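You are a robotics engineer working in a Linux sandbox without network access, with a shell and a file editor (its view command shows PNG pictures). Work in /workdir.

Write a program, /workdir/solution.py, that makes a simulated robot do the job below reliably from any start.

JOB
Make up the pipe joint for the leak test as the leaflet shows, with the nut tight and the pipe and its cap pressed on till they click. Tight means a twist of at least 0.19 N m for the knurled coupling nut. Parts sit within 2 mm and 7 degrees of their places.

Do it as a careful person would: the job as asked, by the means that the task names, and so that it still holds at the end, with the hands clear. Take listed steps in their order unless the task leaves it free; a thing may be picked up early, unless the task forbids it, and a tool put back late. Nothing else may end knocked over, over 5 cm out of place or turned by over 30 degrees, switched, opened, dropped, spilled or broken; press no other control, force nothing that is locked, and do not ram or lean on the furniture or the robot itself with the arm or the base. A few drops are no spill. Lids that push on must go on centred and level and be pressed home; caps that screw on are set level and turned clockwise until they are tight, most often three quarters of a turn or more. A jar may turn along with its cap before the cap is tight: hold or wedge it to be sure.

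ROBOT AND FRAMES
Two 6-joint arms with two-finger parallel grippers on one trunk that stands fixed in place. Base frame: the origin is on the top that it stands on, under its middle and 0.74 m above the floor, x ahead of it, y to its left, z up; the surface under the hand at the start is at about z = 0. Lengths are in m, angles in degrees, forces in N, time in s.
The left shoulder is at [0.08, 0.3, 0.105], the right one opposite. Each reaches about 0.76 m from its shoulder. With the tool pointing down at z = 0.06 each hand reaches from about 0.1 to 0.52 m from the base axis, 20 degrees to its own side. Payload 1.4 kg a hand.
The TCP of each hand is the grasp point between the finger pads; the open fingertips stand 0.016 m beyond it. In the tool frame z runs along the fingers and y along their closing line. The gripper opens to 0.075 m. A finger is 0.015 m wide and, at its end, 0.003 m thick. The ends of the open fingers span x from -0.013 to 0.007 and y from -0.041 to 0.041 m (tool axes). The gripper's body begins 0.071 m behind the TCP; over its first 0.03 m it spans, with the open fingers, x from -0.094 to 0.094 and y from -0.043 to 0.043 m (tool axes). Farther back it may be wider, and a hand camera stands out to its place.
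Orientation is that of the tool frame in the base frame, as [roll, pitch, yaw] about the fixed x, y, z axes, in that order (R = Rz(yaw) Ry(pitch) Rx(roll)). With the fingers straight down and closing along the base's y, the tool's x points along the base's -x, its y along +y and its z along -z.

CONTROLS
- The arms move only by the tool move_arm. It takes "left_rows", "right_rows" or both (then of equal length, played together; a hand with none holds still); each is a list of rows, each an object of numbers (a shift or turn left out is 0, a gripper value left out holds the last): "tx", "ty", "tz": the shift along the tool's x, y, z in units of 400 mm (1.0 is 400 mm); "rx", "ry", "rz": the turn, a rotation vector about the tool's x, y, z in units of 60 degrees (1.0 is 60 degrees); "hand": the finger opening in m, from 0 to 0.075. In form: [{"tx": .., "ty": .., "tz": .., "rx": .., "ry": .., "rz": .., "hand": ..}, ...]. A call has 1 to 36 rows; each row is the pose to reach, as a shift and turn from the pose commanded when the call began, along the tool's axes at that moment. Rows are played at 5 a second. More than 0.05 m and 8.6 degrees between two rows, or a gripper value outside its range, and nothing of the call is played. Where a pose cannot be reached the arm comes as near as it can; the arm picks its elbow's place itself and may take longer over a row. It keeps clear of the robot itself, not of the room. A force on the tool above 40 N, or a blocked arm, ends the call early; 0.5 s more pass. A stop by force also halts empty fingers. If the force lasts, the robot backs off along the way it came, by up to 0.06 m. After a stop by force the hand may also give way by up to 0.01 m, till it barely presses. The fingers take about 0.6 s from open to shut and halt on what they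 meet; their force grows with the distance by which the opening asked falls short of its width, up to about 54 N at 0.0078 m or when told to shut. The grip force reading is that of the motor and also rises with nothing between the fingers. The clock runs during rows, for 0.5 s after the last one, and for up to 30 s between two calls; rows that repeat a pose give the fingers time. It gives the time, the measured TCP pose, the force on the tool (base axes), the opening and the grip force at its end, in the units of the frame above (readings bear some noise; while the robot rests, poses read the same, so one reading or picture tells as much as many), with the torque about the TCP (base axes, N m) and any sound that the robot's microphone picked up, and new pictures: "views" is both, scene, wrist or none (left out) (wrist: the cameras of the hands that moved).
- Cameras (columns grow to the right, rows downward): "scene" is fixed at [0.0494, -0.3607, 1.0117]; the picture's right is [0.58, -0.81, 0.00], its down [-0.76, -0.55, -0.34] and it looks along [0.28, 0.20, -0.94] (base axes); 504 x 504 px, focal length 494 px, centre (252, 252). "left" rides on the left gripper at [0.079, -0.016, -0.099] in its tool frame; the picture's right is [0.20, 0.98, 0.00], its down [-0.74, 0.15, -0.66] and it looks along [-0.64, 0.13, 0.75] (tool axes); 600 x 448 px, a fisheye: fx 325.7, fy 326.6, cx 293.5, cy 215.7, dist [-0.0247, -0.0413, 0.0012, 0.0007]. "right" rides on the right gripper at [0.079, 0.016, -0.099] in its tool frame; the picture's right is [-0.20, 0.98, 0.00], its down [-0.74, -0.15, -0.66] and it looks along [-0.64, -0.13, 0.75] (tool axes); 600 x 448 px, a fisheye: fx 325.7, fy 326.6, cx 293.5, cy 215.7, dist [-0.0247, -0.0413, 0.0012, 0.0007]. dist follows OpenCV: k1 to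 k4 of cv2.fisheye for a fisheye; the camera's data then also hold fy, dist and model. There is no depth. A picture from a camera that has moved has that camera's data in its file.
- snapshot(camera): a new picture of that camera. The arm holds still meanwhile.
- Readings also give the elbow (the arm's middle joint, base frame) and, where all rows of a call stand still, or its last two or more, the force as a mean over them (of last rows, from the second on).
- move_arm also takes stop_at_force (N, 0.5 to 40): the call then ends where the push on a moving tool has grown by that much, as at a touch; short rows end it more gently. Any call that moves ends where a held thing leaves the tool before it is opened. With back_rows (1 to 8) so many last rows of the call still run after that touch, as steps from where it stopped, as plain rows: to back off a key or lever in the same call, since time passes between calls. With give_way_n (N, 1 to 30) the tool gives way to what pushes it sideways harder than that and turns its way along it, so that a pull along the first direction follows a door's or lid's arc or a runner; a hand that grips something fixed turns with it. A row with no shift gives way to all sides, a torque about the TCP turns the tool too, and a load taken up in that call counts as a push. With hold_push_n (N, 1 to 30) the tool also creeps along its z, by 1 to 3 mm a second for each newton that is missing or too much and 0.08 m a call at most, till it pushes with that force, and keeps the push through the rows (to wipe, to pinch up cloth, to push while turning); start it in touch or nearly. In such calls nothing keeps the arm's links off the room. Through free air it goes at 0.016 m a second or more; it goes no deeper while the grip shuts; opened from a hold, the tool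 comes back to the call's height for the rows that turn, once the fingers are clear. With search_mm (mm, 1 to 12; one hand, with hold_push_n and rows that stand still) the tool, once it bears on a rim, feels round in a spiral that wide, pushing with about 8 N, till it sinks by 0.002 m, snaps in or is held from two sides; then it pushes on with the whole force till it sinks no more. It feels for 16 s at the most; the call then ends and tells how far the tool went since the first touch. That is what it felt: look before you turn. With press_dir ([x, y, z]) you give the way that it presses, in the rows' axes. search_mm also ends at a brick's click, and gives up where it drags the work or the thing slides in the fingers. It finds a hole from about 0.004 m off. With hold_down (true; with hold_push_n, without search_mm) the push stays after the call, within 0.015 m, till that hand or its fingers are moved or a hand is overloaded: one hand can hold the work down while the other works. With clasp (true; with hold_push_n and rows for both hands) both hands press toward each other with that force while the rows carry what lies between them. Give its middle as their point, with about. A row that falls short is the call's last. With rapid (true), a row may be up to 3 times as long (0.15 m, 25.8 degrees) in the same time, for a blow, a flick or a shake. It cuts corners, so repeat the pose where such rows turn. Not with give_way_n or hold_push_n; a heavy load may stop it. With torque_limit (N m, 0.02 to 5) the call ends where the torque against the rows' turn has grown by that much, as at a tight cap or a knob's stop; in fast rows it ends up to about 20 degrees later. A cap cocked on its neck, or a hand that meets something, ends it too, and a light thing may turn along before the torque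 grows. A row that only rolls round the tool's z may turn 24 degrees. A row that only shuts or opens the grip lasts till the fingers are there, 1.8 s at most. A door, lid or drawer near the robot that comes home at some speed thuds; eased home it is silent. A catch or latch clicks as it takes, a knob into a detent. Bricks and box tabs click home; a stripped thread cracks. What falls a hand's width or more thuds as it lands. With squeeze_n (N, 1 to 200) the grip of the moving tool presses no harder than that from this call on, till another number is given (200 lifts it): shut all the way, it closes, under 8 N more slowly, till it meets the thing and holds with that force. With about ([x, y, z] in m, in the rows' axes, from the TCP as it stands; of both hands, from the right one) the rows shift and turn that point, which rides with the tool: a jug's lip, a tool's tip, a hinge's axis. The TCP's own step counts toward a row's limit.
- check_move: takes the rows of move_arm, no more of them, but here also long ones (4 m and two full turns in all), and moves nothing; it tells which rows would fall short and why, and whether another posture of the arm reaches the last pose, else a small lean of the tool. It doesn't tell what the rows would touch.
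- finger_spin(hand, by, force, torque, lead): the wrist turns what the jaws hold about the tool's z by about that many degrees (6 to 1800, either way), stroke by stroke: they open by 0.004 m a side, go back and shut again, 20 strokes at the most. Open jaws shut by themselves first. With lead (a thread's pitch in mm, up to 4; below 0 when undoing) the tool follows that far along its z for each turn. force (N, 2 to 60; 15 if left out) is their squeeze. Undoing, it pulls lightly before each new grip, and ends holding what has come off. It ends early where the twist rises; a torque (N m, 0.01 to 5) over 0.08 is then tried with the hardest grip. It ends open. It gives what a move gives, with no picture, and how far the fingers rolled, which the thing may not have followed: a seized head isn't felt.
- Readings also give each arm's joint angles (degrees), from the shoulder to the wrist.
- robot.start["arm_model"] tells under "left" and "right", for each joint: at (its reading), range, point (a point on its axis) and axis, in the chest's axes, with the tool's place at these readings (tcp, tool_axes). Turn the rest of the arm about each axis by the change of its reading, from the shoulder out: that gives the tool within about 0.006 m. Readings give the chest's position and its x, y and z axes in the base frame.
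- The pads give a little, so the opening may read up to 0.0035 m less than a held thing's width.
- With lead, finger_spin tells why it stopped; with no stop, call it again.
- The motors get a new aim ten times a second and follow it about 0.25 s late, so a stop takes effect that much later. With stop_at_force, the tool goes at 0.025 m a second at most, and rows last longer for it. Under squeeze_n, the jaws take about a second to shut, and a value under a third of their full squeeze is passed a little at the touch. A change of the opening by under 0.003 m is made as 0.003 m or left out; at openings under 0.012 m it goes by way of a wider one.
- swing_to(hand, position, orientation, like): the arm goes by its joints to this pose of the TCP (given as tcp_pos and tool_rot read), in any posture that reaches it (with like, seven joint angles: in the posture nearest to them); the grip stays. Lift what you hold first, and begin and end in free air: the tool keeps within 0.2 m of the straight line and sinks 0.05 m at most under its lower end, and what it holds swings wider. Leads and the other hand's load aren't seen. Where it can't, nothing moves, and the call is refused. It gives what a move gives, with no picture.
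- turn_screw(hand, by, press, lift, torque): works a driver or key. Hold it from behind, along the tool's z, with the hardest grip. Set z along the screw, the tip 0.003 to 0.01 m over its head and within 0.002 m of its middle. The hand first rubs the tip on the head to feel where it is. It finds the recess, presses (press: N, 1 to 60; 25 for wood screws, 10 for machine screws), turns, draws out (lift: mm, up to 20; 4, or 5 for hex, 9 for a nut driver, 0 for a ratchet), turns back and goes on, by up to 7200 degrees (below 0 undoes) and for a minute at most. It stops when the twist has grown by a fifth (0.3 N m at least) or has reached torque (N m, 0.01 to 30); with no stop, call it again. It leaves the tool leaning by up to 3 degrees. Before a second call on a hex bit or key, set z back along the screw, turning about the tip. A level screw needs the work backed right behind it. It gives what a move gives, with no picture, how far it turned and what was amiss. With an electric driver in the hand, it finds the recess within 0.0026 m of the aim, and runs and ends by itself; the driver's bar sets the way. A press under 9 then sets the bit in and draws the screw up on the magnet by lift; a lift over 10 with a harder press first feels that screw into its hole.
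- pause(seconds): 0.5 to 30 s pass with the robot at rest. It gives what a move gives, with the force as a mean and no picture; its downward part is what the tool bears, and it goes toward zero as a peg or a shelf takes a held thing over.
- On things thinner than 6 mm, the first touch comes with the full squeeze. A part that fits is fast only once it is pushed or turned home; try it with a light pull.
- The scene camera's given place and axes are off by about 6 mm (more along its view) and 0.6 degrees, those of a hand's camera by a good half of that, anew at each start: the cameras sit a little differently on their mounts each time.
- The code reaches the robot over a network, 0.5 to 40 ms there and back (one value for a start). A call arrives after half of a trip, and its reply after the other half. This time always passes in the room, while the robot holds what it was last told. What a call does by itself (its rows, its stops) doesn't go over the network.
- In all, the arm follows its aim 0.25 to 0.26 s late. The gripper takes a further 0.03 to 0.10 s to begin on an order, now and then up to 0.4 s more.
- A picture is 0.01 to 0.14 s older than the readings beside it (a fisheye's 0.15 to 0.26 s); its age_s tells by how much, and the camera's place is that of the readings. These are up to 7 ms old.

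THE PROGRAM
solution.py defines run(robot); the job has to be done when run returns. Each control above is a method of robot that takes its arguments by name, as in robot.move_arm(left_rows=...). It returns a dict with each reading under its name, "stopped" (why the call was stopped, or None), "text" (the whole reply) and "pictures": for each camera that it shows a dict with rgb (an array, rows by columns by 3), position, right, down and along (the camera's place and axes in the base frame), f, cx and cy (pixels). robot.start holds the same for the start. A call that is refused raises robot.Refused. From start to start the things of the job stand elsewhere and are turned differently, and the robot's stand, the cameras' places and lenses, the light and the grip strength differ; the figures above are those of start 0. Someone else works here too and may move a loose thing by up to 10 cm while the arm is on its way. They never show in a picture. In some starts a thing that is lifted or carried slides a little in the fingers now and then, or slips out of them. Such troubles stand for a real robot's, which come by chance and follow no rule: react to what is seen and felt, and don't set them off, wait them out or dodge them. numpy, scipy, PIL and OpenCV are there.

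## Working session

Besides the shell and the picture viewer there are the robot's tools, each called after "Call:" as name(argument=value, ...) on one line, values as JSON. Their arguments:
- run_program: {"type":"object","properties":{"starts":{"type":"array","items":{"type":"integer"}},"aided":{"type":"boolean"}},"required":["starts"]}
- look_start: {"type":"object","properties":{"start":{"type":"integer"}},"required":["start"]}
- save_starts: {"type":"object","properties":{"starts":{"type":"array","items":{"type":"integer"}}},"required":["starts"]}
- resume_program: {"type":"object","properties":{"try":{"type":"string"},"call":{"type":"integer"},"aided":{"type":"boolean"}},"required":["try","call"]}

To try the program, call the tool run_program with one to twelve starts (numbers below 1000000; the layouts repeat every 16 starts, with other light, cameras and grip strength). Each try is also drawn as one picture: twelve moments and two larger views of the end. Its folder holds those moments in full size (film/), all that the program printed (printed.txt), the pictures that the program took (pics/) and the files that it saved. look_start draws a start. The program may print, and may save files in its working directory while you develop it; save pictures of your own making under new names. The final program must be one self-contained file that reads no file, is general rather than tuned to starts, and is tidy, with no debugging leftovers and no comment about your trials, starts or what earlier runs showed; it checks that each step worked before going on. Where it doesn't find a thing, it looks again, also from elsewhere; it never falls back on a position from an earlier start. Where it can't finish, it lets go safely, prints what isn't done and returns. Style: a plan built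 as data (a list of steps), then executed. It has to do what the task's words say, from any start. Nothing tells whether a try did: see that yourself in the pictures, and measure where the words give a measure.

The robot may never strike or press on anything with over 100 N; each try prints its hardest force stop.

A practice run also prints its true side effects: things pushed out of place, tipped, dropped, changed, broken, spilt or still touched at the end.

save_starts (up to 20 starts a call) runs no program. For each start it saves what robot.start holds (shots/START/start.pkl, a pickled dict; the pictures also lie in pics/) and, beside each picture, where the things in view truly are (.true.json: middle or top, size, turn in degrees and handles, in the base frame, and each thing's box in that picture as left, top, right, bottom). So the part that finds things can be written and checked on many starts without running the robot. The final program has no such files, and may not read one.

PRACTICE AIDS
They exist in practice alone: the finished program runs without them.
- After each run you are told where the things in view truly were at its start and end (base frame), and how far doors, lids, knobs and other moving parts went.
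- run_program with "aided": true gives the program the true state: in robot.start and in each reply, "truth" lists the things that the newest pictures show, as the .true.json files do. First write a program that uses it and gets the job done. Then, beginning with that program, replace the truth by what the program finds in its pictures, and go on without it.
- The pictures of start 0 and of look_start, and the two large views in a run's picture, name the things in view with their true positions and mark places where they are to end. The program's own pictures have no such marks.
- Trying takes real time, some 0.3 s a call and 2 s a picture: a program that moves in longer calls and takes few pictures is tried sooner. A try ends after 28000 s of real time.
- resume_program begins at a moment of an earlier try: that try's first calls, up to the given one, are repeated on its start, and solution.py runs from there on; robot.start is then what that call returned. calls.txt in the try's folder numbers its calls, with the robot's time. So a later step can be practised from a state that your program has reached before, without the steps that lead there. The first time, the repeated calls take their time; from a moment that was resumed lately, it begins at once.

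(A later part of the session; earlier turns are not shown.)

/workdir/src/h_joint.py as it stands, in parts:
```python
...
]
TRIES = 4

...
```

View /workdir/runs/055_start71/film.png

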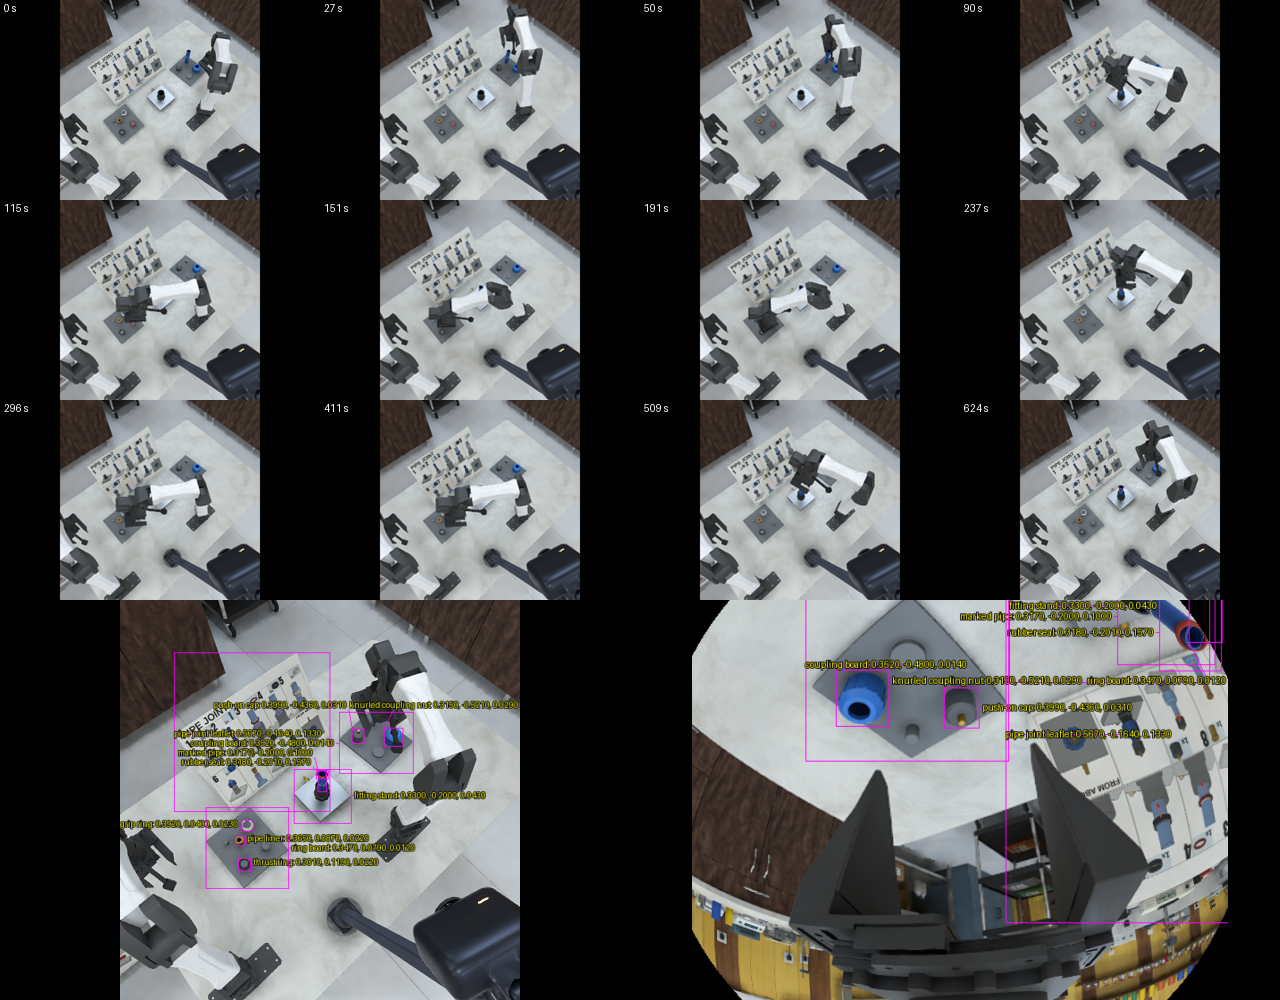

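```bash
cd /workdir; ls runs/055_start71 runs/055_start71/pics | head -120 | tr '\n' ' '; cut -c1-200 runs/055_start71/calls.txt | sed -n 60,150p; diff -r dev/src52 src | head -400
```

```text
runs/055_start71: calls.txt film film.png pics printed.txt solution.py  runs/055_start71/pics: 000_left.json 000_left.png 000_right.json 000_right.png 000_scene.json 000_scene.png 002_right.json 002_right.png 007_right.json 007_right.png 010_right.json 010_right.png 014_right.json 014_right.png 017_right.json 017_right.png 021_right.json 021_right.png 024_right.json 024_right.png 028_right.json 028_right.png 033_right.json 033_right.png 037_right.json 037_right.png 040_right.json 040_right.png 044_right.json 044_right.png 047_right.json 047_right.png 052_right.json 052_right.png 056_right.json 056_right.png 060_right.json 060_right.png 063_right.json 063_right.png 067_right.json 067_right.png 070_right.json 070_right.png 074_right.json 074_right.png 078_right.json 078_right.png 081_right.json 081_right.png 085_right.json 085_right.png 088_right.json 088_right.png 101_right.json 101_right.png 104_right.json 104_right.png 108_right.json 108_right.png 112_right.json 112_right.png 116_right.json 116_right.png 119_right.json 119_right.png 123_right.json 123_right.png 126_right.json 126_right.png 145_right.json 145_right.png 153_right.json 153_right.png 157_right.json 157_right.png 160_right.json 160_right.png 163_right.json 163_right.png 167_right.json 167_right.png 176_right.json 176_right.png 179_right.json 179_right.png 182_right.json 182_right.png 186_right.json 186_right.png 189_right.json 189_right.png 192_right.json 192_right.png 197_right.json 197_right.png 201_right.json 201_right.png 204_right.json 204_right.png 208_right.json 208_right.png 211_right.json 211_right.png 214_right.json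 214_right.png 218_right.json 218_right.png 221_right.json 221_right.png 224_right.json 60 77.9 s move_arm
61 78.9 s pause
62 78.9 s snapshot
63 82.3 s move_arm
64 83.3 s pause
65 83.3 s snapshot
66 86.7 s move_arm
67 87.7 s pause
68 87.8 s snapshot
69 90.4 s move_arm
70 91.4 s pause
71 91.4 s snapshot
72 93.8 s move_arm
73 94.8 s pause
74 94.8 s snapshot
75 96.0 s move_arm
76 97.4 s move_arm
77 98.7 s move_arm
78 100.2 s move_arm
79 101.7 s move_arm
80 103.8 s move_arm
81 105.3 s move_arm
82 107.1 s move_arm
83 108.1 s pause
84 108.1 s snapshot
85 110.7 s move_arm
86 111.7 s pause
87 111.7 s snapshot
88 115.0 s move_arm
89 116.0 s pause
90 116.1 s snapshot
91 118.5 s move_arm
92 119.5 s pause
93 120.5 s pause
94 120.5 s snapshot
95 123.4 s move_arm
96 124.4 s pause
97 124.4 s snapshot
98 127.9 s move_arm
99 128.9 s pause
100 128.9 s snapshot
101 131.4 s move_arm
102 132.4 s pause
103 132.4 s snapshot
104 134.9 s move_arm
105 135.9 s pause
106 135.9 s snapshot
107 137.4 s move_arm
108 138.5 s move_arm
109 139.8 s move_arm
110 140.8 s move_arm
111 142.1 s move_arm
112 143.2 s move_arm
113 144.3 s move_arm
114 145.2 s move_arm
115 151.1 s move_arm
116 152.2 s move_arm
117 153.4 s move_arm
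118 154.7 s move_arm
119 160.6 s move_arm
120 163.5 s move_arm
121 164.5 s pause
122 164.5 s snapshot
123 167.6 s move_arm
124 169.1 s move_arm
125 170.6 s move_arm
126 172.4 s move_arm
127 174.7 s move_arm
128 175.7 s pause
129 175.7 s snapshot
130 178.9 s move_arm
131 179.9 s pause
132 179.9 s snapshot
133 182.3 s move_arm
134 183.3 s pause
135 183.3 s snapshot
136 186.2 s move_arm
137 187.2 s pause
138 187.2 s snapshot
139 190.7 s move_arm
140 191.7 s pause
141 191.8 s snapshot
142 193.4 s move_arm
143 194.5 s move_arm
144 195.8 s move_arm
145 197.0 s move_arm
146 198.3 s move_arm
147 201.2 s move_arm
148 202.2 s pause
149 202.2 s snapshot
150 205.8 s move_arm
diff -r dev/src52/a_head.py src/a_head.py
5a6
> import re
99a101,104
> 
> 
> def slant(pose):
>     return angle_between(pose.axis, UP)
diff -r dev/src52/b_shapes.py src/b_shapes.py
57a58,69
>     def span(self, pose):
>         """The heights of its lowest and its highest point at that pose."""
>         along, across = pose.p[2] + self.rz[:, 1] * pose.axis[2], self.rz[:, 0] * np.hypot(*pose.axis[:2])
>         return (along - across).min(), (along + across).max()
> 
>     def stances(self, slants):
>         """Poses in which it rests on the ground, with its middle over the origin and its axis at these slants."""
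>         turns = [turn(yaw * DEG * UP) @ turn([0, angle * DEG, 0])
>                  for angle in slants for yaw in range(0, 360 if angle % 180 else 1, 15)]
>         poses = [Pose(-R[:, 2] * self.height / 2, R) for R in turns]
>         return [pose.shifted(-self.span(pose)[0] * UP) for pose in poses]
> 
diff -r dev/src52/c_vision.py src/c_vision.py
211,212c211,212
<     def scan(self, kind, middle, radius, height, yaws=(0,), blur=1.5, others=(), count=4):
<         """The upright poses within radius of middle whose outlines follow the picture's edges best."""
---
>     def scan(self, kind, middle, radius, height, stances, blur, others, count=4):
>         """Of all stances within radius of middle, the poses whose outlines follow the picture's edges best."""
224,225c224
<             for yaw in yaws:
<                 pose = Pose(place, turn(yaw * UP))
---
>             for pose in (stance.shifted(place) for stance in stances):
237c236
<             if len(best) < count and all(np.linalg.norm(pose.minus(b) * [1, 1, 1, 0, 0, 0.03]) > 0.008 for b in best):
---
>             if len(best) < count and all(np.linalg.norm(pose.minus(b) * np.repeat([1, 0.03], 3)) > 0.008 for b in best):
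diff -r dev/src52/e_hand.py src/e_hand.py
54c54,55
<         self.stopped = reply.get("stopped") or "out of reach" in self.text
---
>         self.fell_short = re.search(r"out of reach.*?row (\d+)", self.text)
>         self.stopped = bool(reply.get("stopped") or self.fell_short)
97d97
<             self.command = self.read if self.stopped else batch[-1]
98a99,100
>                 pressing = self.fell_short and self.force[2] > 5
>                 self.command = batch[int(self.fell_short[1]) - 1] if pressing else self.read
99a102
>             self.command = batch[-1]
143c146
<         return self.opening > width - 0.006
---
>         return self.opening > width - 0.007
diff -r dev/src52/f_scene.py src/f_scene.py
7a8,10
> # The slants (degrees) at which a part may come to rest after a fall.
> FALLEN = {"pipe": (90,), "thrust ring": (90,), "grip ring": (90, 180), "nut": (90, 180), "liner": (90, 180),
>           "cap": (90, 140)}
72c75
<                 rows.append((*place[:2], thing.shape.radius, place[2] + thing.shape.height))
---
>                 rows.append((*place[:2], thing.shape.radius, thing.shape.span(thing.pose)[1]))
79,80c82,83
<     def candidates(self, name, kind, middle, radius, height, doubt):
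<         """Fits of a shape near middle in the last picture, the best first."""
---
>     def candidates(self, name, kind, middle, radius, height, doubt, stances=(Pose(),)):
>         """Fits of a shape near middle in the last picture."""
82d84
<         yaws = np.arange(0, 90, 6) * DEG if kind == "stand" else (0,)
84c86
<                 for pose in self.view.scan(kind, middle, radius, height, yaws, 4 if rough else 1.5, others)]
---
>                 for pose in self.view.scan(kind, middle, radius, height, stances, 4 if rough else 1.5, others)]
87c89
<         return sorted(fits, key=lambda fit: -fit.support * fit.match / (fit.support + 15))
---
>         return fits
89,92c91,93
<     def adopt(self, name, fit, height, doubt):
<         """Takes a fit in the last picture for the thing, which stands upright at about that height."""
<         upright = Pose(np.r_[fit.pose.p[:2], height], aligning(fit.pose.axis, UP) @ fit.pose.R)
<         thing = self.put(name, Thing(fit.kind, upright, doubt))
---
>     def adopt(self, name, fit, pose, doubt):
>         """Takes a fit in the last picture for the thing, which is expected at about that pose."""
>         thing = self.put(name, Thing(fit.kind, pose, doubt))
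102,103c103,104
<     def find(self, name):
<         """Seeks a thing all over the last picture."""
---
>     def find(self, name, fallen=False):
>         """Seeks a thing all over the last picture; a part that may have fallen also on its side and upside down."""
110c111
<             self._find_part(name)
---
>             self._find_part(name, FALLEN.get(name, ()) if fallen else ())
114,117c115,120
<         for fitting in self.candidates("stand", "fitting", self.ahead(), 0.2, 0, spread(30, 20, 5))[:2]:
<             fits = self.candidates("stand", "stand", fitting.pose.p, 0.01, fitting.pose.p[2], spread(30, 20, 5, 10))
<             if fits and shows_well(fits[0], 60):
<                 return self.adopt("stand", fits[0], 0.0, spread(100, 0.3, 0.1, 20))
---
>         stances = [Pose(R=turn(yaw * DEG * UP)) for yaw in range(0, 90, 6)]
>         for fitting in ranked(self.candidates("stand", "fitting", self.ahead(), 0.2, 0, spread(30, 20, 5)))[:2]:
>             place = fitting.pose.p
>             for fit in ranked(self.candidates("stand", "stand", place, 0.01, place[2], spread(30, 20, 5, 10), stances))[:1]:
>                 if shows_well(fit, 60):
>                     return self.adopt("stand", fit, standing(fit.pose, 0), spread(100, 0.3, 0.1, 20))
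125c128
<             self.adopt(name, fit, 0.0, spread(100, 0.3, 0.1, 20))
---
>             self.adopt(name, fit, standing(fit.pose, 0), spread(100, 0.3, 0.1, 20))
127c130,131
<     def _find_part(self, name):
---
>     def _find_part(self, name, slants):
>         shape = SHAPES[name]
129,130c133,138
<         for fit in self.candidates(name, name, self.ahead(), 0.2, 0.012, spread(20, 6, 0.5)):
<             taken = any(np.linalg.norm((other.pose.p - fit.pose.p)[:2]) < fit.shape.radius + 0.008 for other in others)
---
>         fits = self.candidates(name, name, self.ahead(), 0.2, 0.012, spread(20, 6, 0.5))
>         if slants:
>             fits += self.candidates(name, name, self.ahead(), 0.2, 0.004, spread(20, 6, 6, 8), shape.stances(slants))
>         for fit in ranked(fits):
>             middle, low = fit.pose(shape.height / 2 * UP), shape.span(fit.pose)[0]
>             taken = any(np.linalg.norm((other.pose.p - middle)[:2]) < shape.radius + 0.008 for other in others)
132,133c140,151
<             if shows_well(fit, 25) and -0.01 < fit.pose.p[2] < 0.032 and not taken and not pale:
<                 return self.adopt(name, fit, 0.012, spread(100, 6, 0.3))
---
>             if shows_well(fit, 25) and -0.01 < low < 0.032 and not taken and not pale:
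>                 if slant(fit.pose) < 30:
>                     return self.adopt(name, fit, standing(fit.pose, 0.012), spread(100, 6, 0.3))
>                 return self.adopt(name, fit, fit.pose.shifted((0.004 - low) * UP), spread(100, 6, 6, 10))
> 
> 
> def standing(pose, height):
>     return Pose(np.r_[pose.p[:2], height], aligning(pose.axis, UP) @ pose.R)
> 
> 
> def ranked(fits):
>     return sorted(fits, key=lambda fit: -fit.support * fit.match / (fit.support + 15))
diff -r dev/src52/g_job.py src/g_job.py
20c20
<     "thrust ring": Part("ring board", 33.7, 6, 14),
---
>     "thrust ring": Part("ring board", 33.7, 6, 15),
32c32,34
< SEAL_PINCH = 0.0328
---
> SEAL_PINCH = 0.032
> # The most that the tool may lean (degrees) with its fingertips near the table.
> LOW_TILT = 38
53c55
<         self.held = self.pinch = self.source = None
---
>         self.held = self.pinch = None
57a60,63
>     def underside(self, tool):
>         """How high the held part's lowest point is with the tool at that pose."""
>         return SHAPES[self.held].span(tool @ self.scene[self.held].pose)[0]
> 
61d66
<         hang = max(TIP, self.hand.tool.p[2] - self.scene.pose_of(self.held).p[2]) if self.held else TIP
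63a69
>             hang = max(TIP, pose.p[2] - self.underside(pose)) if self.held else TIP
92,94c98,100
<             if scene.find(name):
<                 self.look_from(self.beside(scene[name].pose.p, 0.03, 0.17, 15))
<                 if scene.sees(name) or scene.find(name):
---
>             if scene.find(name, fallen=True):
>                 self.look_from(self.beside(self.grip_point(name), 0.03, 0.17, 15))
>                 if scene.sees(name) or scene.find(name, fallen=True):
117,119c123,124
<         elsewhere = [self.lookout(*lookout) for place, lookouts in LOOKOUTS.items() if place != PARTS[name].board
<                      for lookout in lookouts[:4]]
<         if not (self.search(name, near) or self.survey(name) or self.search(name, elsewhere)):
---
>         everywhere = [self.lookout(*lookout) for lookouts in LOOKOUTS.values() for lookout in lookouts]
>         if not (self.search(name, near) or self.survey(name) or self.search(name, everywhere)):
124,131c129,137
<     def gripping(self, name, foot, swing, tilt):
<         """The tool's pose for holding a part that stands at foot, with the fingertips clear of what it stands on."""
<         part = PARTS[name]
<         R = facing(self.hand.heading_of(foot) + swing, tilt)
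<         pose = Pose(foot + part.height * UP - part.depth * R[:, 2], R)
<         on_stand = np.linalg.norm((foot - self.scene["stand"].pose.p)[:2]) < 0.08 and foot[2] > PLATE_TOP - 0.005
<         floor = PLATE_TOP if on_stand else BOARD_TOP if foot[2] > BOARD_TOP / 2 else 0
<         return pose.shifted(max(0, floor + (-0.4 if name == "seal" else 2.4) * MM - pose(FINGER)[:, 2].min()) * UP)
---
>     def grip_point(self, name):
>         """Where a part is to be held; one that is upside down, by its middle."""
>         thing = self.scene[name]
>         return thing.pose((thing.shape.height / 2 if slant(thing.pose) > 120 else PARTS[name].height) * UP)
> 
>     def gripping(self, name, point, swing, tilt):
>         """The tool's pose for holding a part at that point."""
>         R = facing(self.hand.heading_of(point) + swing, tilt)
>         return Pose(point - PARTS[name].depth * R[:, 2], R)
134c140,145
<         return self.gripping(name, self.scene[name].pose.p, swing, tilt)
---
>         """The tool's pose for taking a part, with the fingertips clear of what it rests on."""
>         thing = self.scene[name]
>         pose, low = self.gripping(name, self.grip_point(name), swing, tilt), thing.shape.span(thing.pose)[0]
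>         on_stand = np.linalg.norm((thing.pose.p - self.scene["stand"].pose.p)[:2]) < 0.08 and low > PLATE_TOP - 0.005
>         floor = PLATE_TOP if on_stand else BOARD_TOP if low > BOARD_TOP / 2 else 0
>         return pose.shifted(max(0, floor + (-0.4 if name == "seal" else 2.4) * MM - pose(FINGER)[:, 2].min()) * UP)
138a150,169
>     def miss(self, pose):
>         """By how many mm the arm falls short of a pose."""
>         return self.hand.reading_at(pose, margin=4 * DEG)[2] / MM
> 
>     def grips(self, name):
>         """The swings and tilts with which a part may be taken, each with what speaks against it."""
>         pose = self.scene[name].pose
>         if slant(pose) < 30:
>             mouth = self.scene["stand"].pose(((SOCKET_TOP if name == "pipe" else PIPE_TOP) + 0.012) * UP)
>             for tilt in range(15, 46, 5):
>                 above = self.miss(self.gripping(name, mouth + PARTS[name].height * UP, 0, tilt))
>                 yield from ((swing, tilt, above + tilt / 10) for swing in range(-75, 76, 15))
>         elif slant(pose) > 160:
>             yield from ((swing, LOW_TILT, 0) for swing in range(-75, 76, 15))
>         else:
>             along = np.degrees(np.arctan2(*pose.axis[1::-1])) - self.hand.heading_of(self.grip_point(name))
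>             for tilt in range(LOW_TILT, -LOW_TILT, -8):
>                 yield (along + 180) % 360 - 180, -tilt, (LOW_TILT - tilt) / 3
>                 yield along % 360 - 180, tilt, (LOW_TILT - tilt) / 3
> 
140,141c171,172
<         """The swing and tilt that keep the hand clear of other things and reach both the part and the joint."""
<         hand, posts = self.hand, self.scene.posts(but=name)
---
>         """The swing and tilt that keep the hand clear of other things and within its reach."""
>         posts = self.scene.posts(but=name)
144d174
<         mouth = self.scene["stand"].pose((SOCKET_TOP if name == "pipe" else PIPE_TOP) * UP)
146,151c176,178
<         for tilt in range(15, 46, 5):
<             above = hand.reading_at(self.gripping(name, mouth + 0.012 * UP, 0, tilt), margin=4 * DEG)[2]
<             for swing in range(-75, 76, 15):
<                 tight = max(0, 0.007 - gap(self.grasp_pose(name, swing, tilt)(points), posts))
<                 cost = tilt / 10 + abs(swing) / 25 + tight / MM + above / MM + 3 * sum(abs(swing - s) < 20 for s in tried)
<                 options.append((cost, swing, tilt))
---
>         for swing, tilt, cost in self.grips(name):
>             tight = max(0, 0.007 - gap(self.grasp_pose(name, swing, tilt)(points), posts))
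>             options.append((cost + abs(swing) / 25 + tight / MM + 3 * sum(abs(swing - s) < 20 for s in tried), swing, tilt))
155,156c182
<                 miss = hand.reading_at(self.grasp_pose(name, swing, tilt).shifted(0.03 * UP), margin=4 * DEG)[2]
<                 best = min(best, (cost + 3 * miss / MM, swing, tilt))
---
>                 best = min(best, (cost + 3 * self.miss(self.grasp_pose(name, swing, tilt).shifted(0.03 * UP)), swing, tilt))
162c188
<         top = scene[name].shape.height - PARTS[name].height + 0.02
---
>         top = SHAPES[name].span(scene[name].pose)[1] - self.grip_point(name)[2] + 0.02
200c226
<         if thing.match < 0.55:
---
>         if thing.match < (0.55 if name == "seal" else 0.7):
204c230
<                       for slide in range(-9, 7, 3) for pivot in range(-24, 25, 8)]
---
>                       for slide in range(-9, 7, 3) for pivot in range(-24, 25, 4)]
206c232
<                 scene.view.refine(trial, (4, 3, 2), others)
---
>                 scene.view.refine(trial, (3, 2, 2), others)
208c234
<             if best.match > thing.match + 0.1 and best.support > thing.support:
---
>             if best.match * best.support > 1.15 * thing.match * thing.support:
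242d267
<         self.source = hand.tool
252a278
>         """Takes a part so that it can go onto the joint; one that has fallen over is first stood up."""
257a284
>             fallen = slant(scene[name].pose) > 30
261c288,291
<                     return
---
>                     if not fallen:
>                         return
>                     self.set_down()
>                     continue
266,267c296
<             hand.move(hand.tool.shifted(0.03 * UP), step=0.01)
<             hand.grip(WIDE)
---
>             self.back_off()
269a299,304
>     def back_off(self):
>         self.hand.move(self.hand.tool.shifted(0.03 * UP), step=0.01)
>         self.hand.grip(WIDE)
> 
>     # ---- setting down
> 
276,279c311,341
<     def put_back(self):
<         """Sets the held part down where it came from."""
<         self.travel(self.source.shifted(0.026 * UP))
<         self.hand.ease(self.source.shifted(MM * UP), free=False)
---
>     @property
>     def held_tilt(self):
>         """The tool's tilt at which the held part is upright."""
>         axis = self.scene[self.held].pose.axis
>         return float(np.degrees(np.arctan2(-axis[0], -axis[2])))
> 
>     def free_spot(self):
>         """A place on the table beside the stand that is clear of all things and easy to reach."""
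>         things = [thing for thing in self.scene.things.values() if not thing.held]
> 
>         def merit(spot):
>             room = min(np.linalg.norm((thing.pose.p - spot)[:2]) - thing.shape.radius for thing in things)
>             return min(room, 0.03) - 0.2 * abs(np.linalg.norm((spot - self.hand.chain.points[0])[:2]) - 0.32)
> 
>         return max(self.scene["stand"].pose.p * [1, 1, 0] + circle(0.135, 0, 24), key=merit)
> 
>     def set_down(self):
>         """Stands the held part on the table, as upright as the hand can hold it there."""
>         spot, posts, local = self.free_spot(), self.scene.posts(), self.scene[self.held].pose
>         tilt = self.held_tilt if self.held == "pipe" else np.clip(self.held_tilt, -LOW_TILT, LOW_TILT)
>         options = []
>         for swing in range(-105, 106, 15):
>             R = facing(self.hand.heading_of(spot) + swing, tilt)
>             pose = Pose(spot - R @ local.p, R)
>             pose = pose.shifted(-min(self.underside(pose), pose(FINGER)[:, 2].min()) * UP)
>             tight = max(0, 0.02 - gap(pose(BODY), posts)) / MM
>             options.append((abs(swing) / 25 + tight + 3 * self.miss(pose.shifted(0.03 * UP)), swing, pose))
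>         pose = min(options)[2]
>         self.travel(pose.shifted(0.025 * UP))
>         self.scene.look()
>         self.hand.ease(pose.shifted(-MM * UP), free=False)
280a343
>         self.back_off()
diff -r dev/src52/h_joint.py src/h_joint.py
56c56
<         R = facing(heading, np.degrees(np.arctan2(-local.axis[0], -local.axis[2])))
---
>         R = facing(heading, self.held_tilt if self.held else 15)
83a84
>         lag = self.hand.lag
86c87,88
<                 break
---
>                 return
>         self.hand.lag = lag
92a95,98
>         part = PARTS[self.held]
>         if not 0 < self.held_tilt < 50 or self.held != "seal" and self.steered(part.height * UP)[2] < part.depth - 6 * MM:
>             self.set_down()
>             raise Trouble("the part has shifted too far in the fingers")
97c103
<             self.put_back()
---
>             self.set_down()
252a259,273
>     def push_over_rim(self, offset):
>         """With the held thrust ring, pushes the seal over the pipe's rim and follows it onto the pipe."""
>         for force in (20, 24, 27, 30):
>             self.hover(PIPE_TOP + 0.0055, offset)
>             height = self.bring(PIPE_TOP + 0.001, offset / 2, shake=2.5, free=False, force=force)[2]
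>             if height < PIPE_TOP - 0.007:
>                 return
>             self.hand.move(self.aim(PIPE_TOP + 0.005), self.aim(PIPE_TOP + 0.02), step=0.005)
>             self.check_held()
>             self.hover(PIPE_TOP + 0.0055)
>             if self.bring(PIPE_TOP - 0.003, step=0.0015, free=False)[2] < PIPE_TOP + 0.001:
>                 break
>             offset = offset / 2
>         self.thread()
> 
254c275
<         """Pushes the seal over the pipe's rim with the thrust ring, and both down into the socket."""
---
>         """Pushes the seal onto the pipe with the thrust ring, and both down into the socket."""
258c279
<                 offset = self.on_axis(self.scene["seal"].pose(PARTS["seal"].height * UP))[:2] * 0.7
---
>                 offset = self.on_axis(self.grip_point("seal"))[:2] * 0.7
261,267c282
<             for force in (20, 24, 27, 30):
<                 self.hover(PIPE_TOP + 0.0055, offset)
<                 height = self.bring(PIPE_TOP + 0.001, offset / 2, shake=2.5, free=False, force=force)[2]
<                 if height < PIPE_TOP + 0.001:
<                     break
<             if height > PIPE_TOP - 0.004:
<                 self.thread()
---
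>             self.push_over_rim(offset)
269c284
<         if self.heights[name] > SEATS[name].home + 0.004:
---
```

```bash
cd /workdir/dev; sed -i 's/^TRIES = 4/TRIES = 1/' ../src/h_joint.py; python build.py j.go 0 2; sed -i 's/^TRIES = 1/TRIES = 4/' ../src/h_joint.py; cat l2.py th.py ov.py
```

```text
import sys,re,glob,os
# compact log: l2.py RUN [first last]
d=sorted(glob.glob('/workdir/runs/%03d_start%s'%(int(sys.argv[1].split('_')[0]),sys.argv[1].split('_')[1] if '_' in sys.argv[1] else '*')))[0]
a,b=(int(sys.argv[2]),int(sys.argv[3])) if sys.argv[2:] else (0,9999)
n=a if a==0 else 0;out=[]
for l in open(d+'/log.txt'):
    l=l.rstrip()
    m=re.match(r'#(\d+) ',l)
    if m: n=int(m.group(1))
    if not a<=n<=b: continue
    if m and re.match(r'#\d+ (pause|snapshot)',l) and 'heard' not in l: 
        if 'snapshot' in l and out: out[-1]+=' @%d'%n
        continue
    if m:
        l=re.sub(r"'views': 'wrist',? ?| t [\d.]+|; the commanded pose is now the measured one|move_arm ",'',l).replace('{}','')
        l=re.sub(r' T \[\S+, \S+, (\S+)\]',lambda m:' Tz'+m.group(1) if abs(float(m.group(1)))>0.14 and os.environ.get('TZ_') else '',l)
        l=re.sub(r"snapshot.*",'snap',l)
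        l=re.sub(r'\[(-?0\.\d+), (-?0\.\d+), (-?0\.\d+)\] F',lambda m:'z%.1f F'%(float(m.group(3))*1e3),l)
        l=re.sub(r' F \[(\S+), (\S+), (\S+)\]',lambda m:' F%.0f,%.0f,%.0f'%tuple(map(float,m.groups())),l)
        l=re.sub(r' o (\S+) (\S+)',lambda m:' o%.1f/%.0f'%(float(m.group(1))*1e3,float(m.group(2))),l)
        l=re.sub(r'hand (0\.\d+)',lambda m:'h%.1f'%(float(m.group(1))*1e3),l)
        out.append(re.sub(' +',' ',l))
    elif l.strip().startswith('look') and out and '|' not in out[-1][-3:]:
        l=re.sub(r'(\w{3})[\w ]*:(\d\.\d\d)/(\d+)',r'\1\2/\3',l.strip()[4:]).replace('0.','.').replace('HELD ','')
        l=re.sub(r'(-?\d*\.\d)\d+(?=[ \]])',r'\1',l)
        out[-1]+=' |'+re.sub(' +',' ',l)
    else: out.append(l[:200])
print('\n'.join(out))
import sys,pickle,glob,numpy as np
run=sorted(glob.glob('/workdir/runs/%03d_start%s'%(int(sys.argv[1].split('_')[0]),sys.argv[1].split('_')[1])))[0]
st,L=pickle.load(open(run+'/log.pkl','rb'));a,b=int(sys.argv[2]),int(sys.argv[3])
for n,name,kw,r in L:
    if a<=n<=b and name=='move_arm':
        T={t['name']:t for t in r.get('truth',[])}
        f=lambda k:('%s(%.0f %.0f %.0f t%d)'%(k[:6],*np.array(T[k]['centre'])*1e3,T[k]['tilt'])) if k in T else ''
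        print(n,len(kw['right_rows']),np.round(np.array(r['right_tcp_pos'])*1e3,1),np.round(r['right_ft_force']),f('marked pipe'),f('rubber seal'),f('thrust ring'))
import sys,glob,cv2,os
from sheet import sheet
d=sorted(glob.glob('/workdir/runs/%03d_start%s'%(int(sys.argv[1].split('_')[0]),sys.argv[1].split('_')[1] if '_' in sys.argv[1] else '*')))[0]
a=sys.argv[2:];crop=False;raw=False
if a and a[0]=='c': crop=True;a=a[1:]
fs=[f'{d}/ov_{int(n):03d}.jpg' for n in a] or sorted(glob.glob(d+'/ov_*.jpg'))[-6:]
ims=[cv2.imread(f)[...,::-1] for f in fs]
if crop: sheet([i[100:500,250:650] for i in ims],4,'/workdir/pics/o.png',[os.path.basename(f) for f in fs])
else: sheet([cv2.resize(i,None,fx=.85,fy=.85,interpolation=cv2.INTER_AREA) for i in ims],2,'/workdir/pics/o.png')
```

Call:
run_program(starts=[71,72], aided=true)

```text
start 71: the program ran to its end; ended at 167 s after 119 calls; force stops 0; side effects: none; picture: runs/056_start71/film.png
truly, at the start (base frame, m): fitting stand middle [0.33, -0.2, 0.043], turned -90.0 degrees; rubber seal middle [0.3, 0.04, 0.023], turned -90.0 degrees; thrust ring middle [0.3, 0.12, 0.022], turned -90.0 degrees; grip ring middle [0.39, 0.04, 0.023], turned -90.0 degrees; pipe liner middle [0.364, 0.087, 0.022], turned -6.0 degrees; marked pipe middle [0.405, -0.516, 0.068], turned -86.0 degrees; knurled coupling nut middle [0.315, -0.521, 0.029], turned -86.0 degrees; push-on cap middle [0.399, -0.436, 0.031], turned -86.0 degrees; coupling board middle [0.352, -0.48, 0.014], turned -86.0 degrees; ring board middle [0.345, 0.08, 0.012], turned -90.0 degrees
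truly, at the end (base frame, m): fitting stand middle [0.33, -0.2, 0.043], turned -90.0 degrees; rubber seal middle [0.319, -0.201, 0.158], turned -125.0 degrees; thrust ring middle [0.3, 0.12, 0.022], turned -90.0 degrees; grip ring middle [0.39, 0.04, 0.023], turned -90.0 degrees; pipe liner middle [0.364, 0.087, 0.022], turned -6.0 degrees; marked pipe middle [0.317, -0.2, 0.1], turned -31.0 degrees; knurled coupling nut middle [0.315, -0.521, 0.029], turned -86.0 degrees; push-on cap middle [0.398, -0.436, 0.031], turned -86.0 degrees; ring board middle [0.345, 0.08, 0.012], turned -90.0 degrees; coupling board middle [0.352, -0.48, 0.014], turned -86.0 degrees; pipe joint leaflet middle [0.567, -0.164, 0.133], turned -89.0 degrees
Trouble with the step 'lay the seal on the pipe': the seal did not stay on the pipe.
Not done ['seal']

start 72: the program ran to its end; ended at 71 s after 49 calls; force stops 0; side effects: none; picture: runs/056_start72/film.png
truly, at the start (base frame, m): fitting stand middle [0.33, -0.2, 0.043], turned -90.0 degrees; rubber seal middle [0.3, 0.04, 0.023], turned -90.0 degrees; thrust ring middle [0.3, 0.12, 0.022], turned -90.0 degrees; grip ring middle [0.39, 0.04, 0.023], turned -90.0 degrees; pipe liner middle [0.39, 0.12, 0.022], turned -90.0 degrees; marked pipe middle [0.361, -0.534, 0.068], turned -101.0 degrees; knurled coupling nut middle [0.286, -0.444, 0.029], turned -100.0 degrees; push-on cap middle [0.289, -0.514, 0.031], turned -42.0 degrees; coupling board middle [0.319, -0.485, 0.014], turned -101.0 degrees; ring board middle [0.345, 0.08, 0.012], turned -90.0 degrees
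truly, at the end (base frame, m): fitting stand middle [0.33, -0.2, 0.043], turned -90.0 degrees; rubber seal middle [0.3, 0.04, 0.023], turned -90.0 degrees; thrust ring middle [0.3, 0.12, 0.022], turned -90.0 degrees; grip ring middle [0.39, 0.04, 0.023], turned -90.0 degrees; pipe liner middle [0.39, 0.12, 0.022], turned -90.0 degrees; marked pipe middle [0.324, -0.315, 0.013], turned -85.0 degrees; knurled coupling nut middle [0.286, -0.444, 0.029], turned -101.0 degrees; push-on cap middle [0.289, -0.514, 0.031], turned -42.0 degrees; coupling board middle [0.319, -0.486, 0.014], turned -101.0 degrees; ring board middle [0.345, 0.08, 0.012], turned -90.0 degrees; pipe joint leaflet middle [0.569, -0.164, 0.133], turned -91.0 degrees
Trouble with the step 'press the pipe into the socket till it clicks': the part has shifted too far in the fingers.
Not done ['pipe', 'seal']
```

```bash
cd /workdir/dev; python l2.py 56_71 75 119; python th.py 56_71 88 119; echo; python l2.py 56_72 15 49
```

```text
#75 6 z178.7 F-0,-2,-0 o36.7/0 @77 | sta.77/10 sea1.00/86 gri1.00/65 lin1.00/40 thr.48/42
  > survey seal -> True
  > choose_grip seal -> (0, 15)
#78 8 z70.4 F-1,-1,0 o36.7/0 @80 | sea.81/112 gri1.00/81 lin1.00/38 thr.59/35
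#81 11 h48.0 z50.9 F-0,-1,0 o47.7/0 @83 | sea.87/136 gri1.00/36 lin1.00/76 thr1.00/14
#84 14 z27.9 F1,1,1 o47.7/0 @86 | sea.80/135 gri1.00/13 lin1.00/63
  > straddle seal 0 15 -> True
#87 4 h31.0 z27.9 F-1,0,-0 o32.8/12
#88 2 h37.5 z27.9 F-0,-0,-0 o37.8/0
#89 3 h33.2 z27.9 F0,0,0 o33.3/3
#90 2 h37.5 z27.9 F2,-0,0 o37.3/0
#91 3 h33.4 z27.9 F1,2,1 o33.5/0
#92 2 h37.5 z27.7 F1,1,0 o37.4/0
#93 3 h33.2 z27.7 F-1,0,-0 o33.5/0
#94 2 h37.5 z27.7 F0,-0,0 o37.4/0
#95 3 h33.0 z27.7 F0,0,-0 o33.5/0
#96 12 z45.0 F1,1,0 o33.5/0 @98 | sea.72/124 seal loc [.6 .3 5.4] tilt 1.4 foot [ 68.2 229.8 36.4 ] T(299 38 z36 t1 y-90)
  > lift seal -> True
  > pick seal -> None
#99 17 z180.3 F1,1,2 o33.5/0 @101 | pip.87/107 sea.81/138 seal loc [.5 .8 5.1] tilt .4 foot [ -.4 .8 174.0] T(318 -200 z173 t0 y-123)
#102 13 z168.1 F0,1,-0 o33.5/0 @104 | pip.89/104 sea.81/138 seal loc [.5 .8 5.1] tilt .2 foot [ -.8 -.2 162.0] T(318 -202 z161 t0 y-124)
#105 9 z168.1 F0,-0,1 o33.5/0 @107 | pip.89/104 sea.81/138 seal loc [.5 .8 5.1] tilt .2 foot [ .6 -.3 162.0] T(320 -201 z161 t0 y-124)
#108 9 z167.6 F-0,1,-0 o32.9/0 @110 | pip.82/95 sea.81/138 seal loc [.5 .8 5.1] tilt .1 foot [ -.0 -.2 162.1] T(319 -201 z149 t24 y-125)
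#111 11 z164.6 F-0,0,-2 o32.9/0 @113 | pip.79/95 sea.81/138 seal loc [.5 .8 5.1] tilt .2 foot [ -.4 .3 158.6] T(319 -201 z149 t24 y-125)
#114 4 h46.0 z164.6 F-1,0,-0 o45.9/0
#115 5 z197.8 F1,1,1 o45.9/0 @117 | sta.72/107 pip.84/101 cap.93/74 gri1.00/52 lin1.00/38 thr.61/40
  > seal_on_rim False False T(319 -201 z149 t24 y-125)
TROUBLE the seal did not stay on the pipe
#118 4 h75.0 z197.7 F0,1,0 o74.9/0
#119 11 z227.6 F-1,1,-1 o74.9/0
88 2 [297.5  42.1  27.9] [-0. -0. -0.] marked(317 -200 100 t0) rubber(300 40 23 t0) thrust(300 120 22 t0)
89 3 [297.6  42.3  27.9] [0. 0. 0.] marked(317 -200 100 t0) rubber(301 40 23 t0) thrust(300 120 22 t0)
90 2 [297.7  42.4  27.9] [ 2. -0.  0.] marked(317 -200 100 t0) rubber(301 40 23 t0) thrust(300 120 22 t0)
91 3 [297.6  42.4  27.9] [1. 2. 1.] marked(317 -200 100 t0) rubber(301 40 23 t0) thrust(300 120 22 t0)
92 2 [297.5  42.3  27.7] [1. 1. 0.] marked(317 -200 100 t0) rubber(301 40 23 t0) thrust(300 120 22 t0)
93 3 [297.6  42.3  27.7] [-1.  0. -0.] marked(317 -200 100 t0) rubber(301 40 23 t0) thrust(300 120 22 t0)
94 2 [297.6  42.3  27.7] [ 0. -0.  0.] marked(317 -200 100 t0) rubber(301 40 23 t0) thrust(300 120 22 t0)
95 3 [297.6  42.3  27.7] [ 0.  0. -0.] marked(317 -200 100 t0) rubber(301 40 23 t0) thrust(300 120 22 t0)
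96 12 [296.   40.6  45. ] [1. 1. 0.] marked(317 -200 100 t0) rubber(299 38 39 t1) thrust(300 120 22 t0)
99 17 [ 317.1 -199.4  180.3] [1. 1. 2.] marked(317 -200 100 t0) rubber(318 -200 176 t0) thrust(300 120 22 t0)
102 13 [ 317.  -200.1  168.1] [ 0.  1. -0.] marked(317 -200 100 t0) rubber(318 -202 163 t0) thrust(300 120 22 t0)
105 9 [ 318.7 -199.9  168.1] [ 0. -0.  1.] marked(317 -200 100 t0) rubber(320 -201 163 t0) thrust(300 120 22 t0)
108 9 [ 317.9 -199.8  167.6] [-0.  1. -0.] marked(317 -200 100 t0) rubber(319 -201 158 t24) thrust(300 120 22 t0)
111 11 [ 317.7 -199.4  164.6] [-0.  0. -2.] marked(317 -200 100 t0) rubber(319 -201 158 t24) thrust(300 120 22 t0)
114 4 [ 317.7 -199.4  164.6] [-1.  0. -0.] marked(317 -200 100 t0) rubber(319 -201 158 t24) thrust(300 120 22 t0)
115 5 [ 291.  -209.3  197.8] [1. 1. 1.] marked(317 -200 100 t0) rubber(319 -201 158 t24) thrust(300 120 22 t0)
118 4 [ 290.9 -209.2  197.7] [0. 1. 0.] marked(317 -200 100 t0) rubber(319 -201 158 t24) thrust(300 120 22 t0)
119 11 [ 290.8 -385.7  227.6] [-1.  1. -1.] marked(317 -200 100 t0) rubber(319 -201 158 t24) thrust(300 120 22 t0)

    look stand:0.81/157
    stand
== checkpoint 0 call 15
===== 1 press the pipe into the socket till it clicks lag [0. 0. 0. 0. 0. 0.]
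  > search pipe -> False
#16 17 z191.3 F-1,1,-1 o75.0/0 @18 | sta.73/16
  > find coupling board -> True
  > find pipe -> True
  > find nut -> True
  > find cap -> True
#19 5 z192.2 F-1,1,-0 o75.0/0 @21 | pip.96/115 nut.96/105 cap.90/93
  > survey pipe -> True
  > choose_grip pipe -> (0, 15)
#22 8 z161.9 F-2,1,-1 o75.0/0 @24 | pip.93/153
#25 11 h39.0 z144.8 F1,-1,-1 o38.9/0 @27 | pip.90/160 cap.99/15
#28 18 z104.8 F-1,1,-0 o38.9/0 @30 | pip.93/170 cap.70/45
#31 9 z105.8 F-1,2,-1 o38.9/0 @33 | pip.91/175 cap.69/41
  > straddle pipe 0 15 -> True
#34 4 h0.0 z105.9 F-0,0,0 o23.8/54
#35 17 z131.3 F-1,2,-0 o23.8/53 @37 | pip.81/168 pipe loc [-.2 -2.7 3.3] tilt 2.5 foot [ -83.1 -326.8 34.1] T(359 -536 z34 t2 y-101)
  > lift pipe -> True
  > pick pipe -> None
#38 15 z195.5 F-0,-3,-1 o23.5/54 @40 | sta.73/105 pip.08/16 pipe loc [-.3 -2.7 3.3] tilt 4.7 foot [ -5.8 -23.9 10.2 ] T(322 -224 z81 t9 y-46)
#41 9 z116.3 F1,0,-0 o0.0/42 stopped in row 9 (right hand): the held thing left the tool @43 | sta.85/26 pip.35/77 pipe loc [-2.1 -3.3 -3.2] tilt .2 foot [ 22.1 -133.6 27.2] T(324 -315 z-3 t90 y-85)
#44 18 z88.1 F-1,0,1 o0.0/42
#45 4 h37.0 z88.5 F-1,0,-1 o37.0/0
#46 5 z115.7 F0,0,-1 o37.0/0
#47 4 h75.0 z117.3 F1,0,0 o75.0/0
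  > set_down -> None
TROUBLE the part has shifted too far in the fingers
#48 4 h75.0 z117.3 F1,2,-0 o75.0/0
#49 9 z221.3 F0,-0,-1 o75.0/0
```

```bash
cd /workdir/dev; cat src52/[a-z]_*.py > /tmp/s52.py; diff sol51.py /tmp/s52.py; cat sl.py; for s in 59 61 62 63; do python l2.py 51_$s 60 125 | grep -A22 "straddle seal" | cut -c1-190 | head -24; done
```

```text
1241c1241
<         return pose.shifted(max(0, floor + (1.6 if name == "seal" else 2.4) * MM - pose(FINGER)[:, 2].min()) * UP)
---
>         return pose.shifted(max(0, floor + (-0.4 if name == "seal" else 2.4) * MM - pose(FINGER)[:, 2].min()) * UP)
1343,1344c1343,1345
<         if not hand.stopped and self.look_at_held() and self.scene["seal"].pose(PARTS["seal"].height * UP)[2] < 0.01:
<             return True
---
>         if not hand.stopped and self.look_at_held():
>             if self.scene["seal"].pose(PARTS["seal"].height * UP)[2] < self.pinch.p[2] + 5.5 * MM:
>                 return True
"""jumps of the true foot height against the believed one while held; tries per pick; pecks"""
import sys,re,glob
for f in sorted(glob.glob('/workdir/runs/%03d_*/log.txt'%int(sys.argv[1]))):
    out=[];prev=None;n=0;cnt={}
    for l in open(f):
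        m=re.match(r'#(\d+)',l)
        if m: n=int(m.group(1))
        m=re.search(r'HELD (.*) loc \[(.*?)\] tilt (\S+) foot \[(.*?)\] T\(\S+ \S+ z(\S+) t(\d+)',l)
        if m:
            loc=[float(x) for x in m.group(2).split()];d=float(m.group(5))-float(m.group(4).split()[2])
            cur=(m.group(1),d,loc[2],int(m.group(6)))
            if prev and prev[0]==cur[0] and (abs(cur[1]-prev[1])>2.4 or abs(cur[2]-prev[2])>1.2) or (not prev or prev[0]!=cur[0]) and abs(d+0.7)>2.2:
                out.append('%s@%d d%.1f z%.1f t%d'%(cur[0][:4],n,d,cur[2],cur[3]))
            prev=cur
        if 'straddle' in l and 'False' in l: out.append('miss '+l.split()[2][:4]+'@%d'%n)
        if l.startswith('#') and 'hand 0.0310' in l: cnt['seal']=cnt.get('seal',0)+1
        if 'TROUBLE' in l: out.append(l.strip())
    print(f.split('/')[-2],cnt,' | '.join(out)[:600])
  > straddle seal 0 15 -> True
#86 4 h31.0 z27.6 F0,0,-1 o32.4/9
#87 2 h37.5 z27.6 F0,-0,-1 o37.4/0
#88 3 h32.8 z27.6 F0,-0,-0 o32.8/2
#89 2 h37.5 z27.6 F0,-0,0 o37.8/0
#90 3 h33.0 z27.6 F-0,0,0 o32.9/0
#91 2 h37.5 z27.6 F0,-0,0 o38.0/0
#92 3 h32.8 z27.6 F-0,1,0 o32.9/0
#93 2 h37.5 z27.6 F1,1,0 o38.0/0
#94 3 h32.6 z27.6 F0,0,0 o32.9/0
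#95 2 h37.5 z27.6 F-0,0,-1 o38.0/0
#96 3 h32.4 z27.6 F-0,1,1 o32.8/3
#97 2 h37.5 z27.6 F0,-0,-0 o37.6/0
#98 3 h32.6 z27.6 F-0,0,0 o32.9/1
#99 12 z44.9 F-0,-1,-1 o32.9/1 @101 | sea.81/139 seal loc [.2 .1 6.7] tilt 1.2 foot [ 57.2 234.0 36.5] T(349 39 z37 t1 y-90)
  > lift seal -> True
  > pick seal -> None
#102 17 z181.5 F2,0,1 o32.9/1 @104 | pip.89/107 sea.72/124 seal loc [.1 .3 6.3] tilt 1.1 foot [ 1.2 .7 176.9 ] T(368 -199 z176 t1 y-121)
#105 13 z166.7 F0,-0,-0 o32.9/0 @107 | pip.91/103 sea.72/124 seal loc [.1 .3 6.3] tilt .2 foot [ .3 -.7 161.7] T(368 -201 z161 t2 y-121)
#108 9 z166.9 F0,1,0 o32.9/1 @110 | pip.89/99 sea.72/124 seal loc [.1 .3 6.3] tilt .2 foot [ -.3 -.5 161.9] T(367 -201 z161 t2 y-121)
#111 9 z167.2 F-1,-1,-1 o32.9/1 @113 | pip.90/105 sea.72/124 seal loc [.1 .3 6.3] tilt .1 foot [ -.6 .3 161.9] T(367 -200 z161 t2 y-121)
#114 9 z166.7 F0,-0,-1 o32.9/1 @116 | pip.90/104 sea.72/124 seal loc [.1 .3 6.3] tilt .2 foot [ .4 -.3 161.6] T(368 -200 z161 t2 y-121)
#117 11 z163.6 F2,-1,1 o32.9/1 @119 | pip.93/114 sea.72/124 seal loc [.1 .3 6.3] tilt .5 foot [ .2 -.3 159.0] T(368 -201 z158 t2 y-121)
  > straddle seal 0 15 -> True
#100 4 h31.0 z30.7 F-1,-1,-0 o32.4/10
#101 2 h37.5 z30.7 F-0,-1,0 o37.5/0
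#102 3 h32.8 z30.7 F-0,0,-1 o32.9/2
#103 2 h37.5 z30.8 F0,-1,0 o38.0/0
#104 3 h33.0 z30.8 F0,-0,-0 o33.1/1
#105 12 z49.0 F0,-1,-1 o33.1/1 @107 | sea.77/131 seal loc [-.1 .3 5.5] tilt 1.7 foot [ 63.8 244.1 37.7] T(348 51 z38 t0 y-88)
  > lift seal -> True
  > pick seal -> None
#108 17 z182.8 F1,1,2 o33.1/1 @110 | pip.89/112 sea.72/121 seal loc [-.0 .5 5.3] tilt 2.1 foot [ 1.9 -.3 175.0] T(369 -200 z175 t1 y-121)
#111 13 z170.0 F1,-1,1 o33.1/0 @113 | pip.87/99 sea.72/121 seal loc [-.0 .5 5.3] tilt .1 foot [ .8 -1.0 162.6] T(369 -201 z162 t2 y-121)
#114 9 z169.2 F1,1,0 o33.1/1 @116 | pip.87/102 sea.72/121 seal loc [-.0 .5 5.3] tilt .2 foot [ -.1 -.2 161.9] T(368 -201 z161 t2 y-121)
#117 11 z166.1 F-0,-0,-0 o32.9/0 @119 | pip.88/107 sea.72/121 seal loc [-.0 .5 5.3] tilt .0 foot [ -.3 -.5 159.0] T(368 -201 z158 t2 y-121)
#120 4 h46.0 z166.1 F0,1,1 o46.0/0
#121 5 z199.0 F1,0,1 o46.0/0 @124 | sta.76/110 pip.81/97 cap.95/74 gri1.00/51 lin.92/33 thr.75/36
  > seal_on_rim [-0.26 -1.2 ] 0.89 T(368 -201 z158 t2 y-121)
    pipeT(367 -200 z40 t0 y-48) sealT(368 -201 z158 t2 y-121)
== checkpoint 2 call 124
===== 3 push the seal home with the thrust ring lag [ 0.28  0.58 -0.7   0.06  0.12 -0.04]
  > choose_grip thrust ring -> (0, 25)
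#125 17 z85.1 F-2,-3,-2 o46.0/0
  > straddle seal 0 15 -> True
#91 4 h31.0 z30.2 F0,-1,-1 o32.4/14
#92 2 h37.5 z30.2 F0,-1,0 o37.5/0
#93 3 h32.8 z30.2 F-1,1,0 o32.9/3
#94 2 h37.5 z30.2 F-0,-0,-0 o38.0/0
#95 3 h33.0 z30.2 F0,-1,1 o33.1/1
#96 12 z48.2 F0,2,1 o33.1/1 @98 | sea.68/117 seal loc [-.3 .1 5.8 ] tilt 1.6 foot [ 6.6 233.0 37.2] T(350 40 z36 t3 y-90)
  > lift seal -> True
  > pick seal -> None
#99 17 z182.3 F1,2,0 o33.1/1 @101 | pip.85/109 sea.72/124 seal loc [-.2 .6 5.8] tilt 1.4 foot [ .1 1.6 173.6] T(367 -199 z173 t0 y-122)
#102 13 z170.2 F-2,-1,-2 o33.1/1 @104 | pip.83/98 sea.72/124 seal loc [-.2 .6 5.8] tilt .1 foot [ -.4 -.9 161.2] T(368 -202 z161 t2 y-122)
#105 9 z171.3 F-0,-0,0 o33.1/1 @107 | pip.80/97 sea.72/124 seal loc [-.2 .6 5.8] tilt .3 foot [ .2 -.3 162.1] T(368 -201 z162 t2 y-122)
#108 11 z168.1 F1,1,0 o33.1/0 @110 | pip.88/113 sea.72/124 seal loc [-.2 .6 5.8] tilt .2 foot [ -.4 .8 159.3] T(367 -200 z159 t2 y-122)
#111 4 h46.0 z168.1 F-1,-1,-0 o46.0/0
#112 5 z200.0 F-0,0,1 o46.0/0 @114 | sta.78/113 pip.79/97 cap.95/74 lin1.00/37 gri1.00/52 thr.58/34
  > seal_on_rim [-1.38  0.13] 0.95 T(367 -200 z157 t2 y-122)
    pipeT(367 -200 z40 t0 y-49) sealT(367 -200 z157 t2 y-122)
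== checkpoint 2 call 114
===== 3 push the seal home with the thrust ring lag [ 0.1  -0.1   0.03 -0.07 -0.05  0.01]
  > choose_grip thrust ring -> (0, 20)
#115 16 z87.5 F-2,-3,-2 o46.0/0 @117 | lin1.00/77 gri1.00/105 thr.72/130
#118 11 h47.7 z63.1 F-0,0,-1 o46.0/0 @120 | lin1.00/82 gri1.00/112 thr.74/147
#121 15 z37.8 F-1,-1,-2 o46.0/0 @123 | lin1.00/46 gri1.00/118 thr.65/131
  > straddle seal 0 15 -> True
#86 4 h31.0 z28.6 F0,0,-1 o32.2/15
#87 2 h37.5 z28.6 F1,0,0 o37.2/0
#88 3 h32.6 z28.6 F0,-1,-0 o32.8/4
#89 2 h37.5 z28.6 F0,1,1 o37.8/0
#90 3 h32.8 z28.6 F-1,-0,-0 o33.0/1
#91 12 z45.7 F-1,-0,-1 o32.8/0 @93 | seal loc [1.0 . 6.3] tilt .0 foot [ 57.0 232.9 37.0] T(349 40 z20 t0 y-86)
#94 6 z32.5 F-0,0,0 o32.8/0
  > lift seal -> False
#95 4 h48.0 z32.0 F-0,0,1 o47.9/0
#96 5 z57.5 F-1,-2,-1 o47.9/0
#97 4 h75.0 z58.4 F1,-0,-0 o74.8/0
  > search seal -> False
#98 10 z196.5 F0,0,-1 o74.8/0 @100 | sta.71/57 pip.96/55
  > find ring board -> True
  > find seal -> True
  > find grip ring -> True
  > find liner -> True
  > find thrust ring -> True
#101 6 z179.4 F1,-1,0 o74.8/0 @103 | sta.84/14 sea1.00/84 gri1.00/43 lin1.00/16 thr.51/44
  > survey seal -> True
  > choose_grip seal -> (30, 15)
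#104 9 z71.6 F-3,-3,-1 o74.8/0 @106 | sea.91/129 gri1.00/109 thr.28/41
--
```

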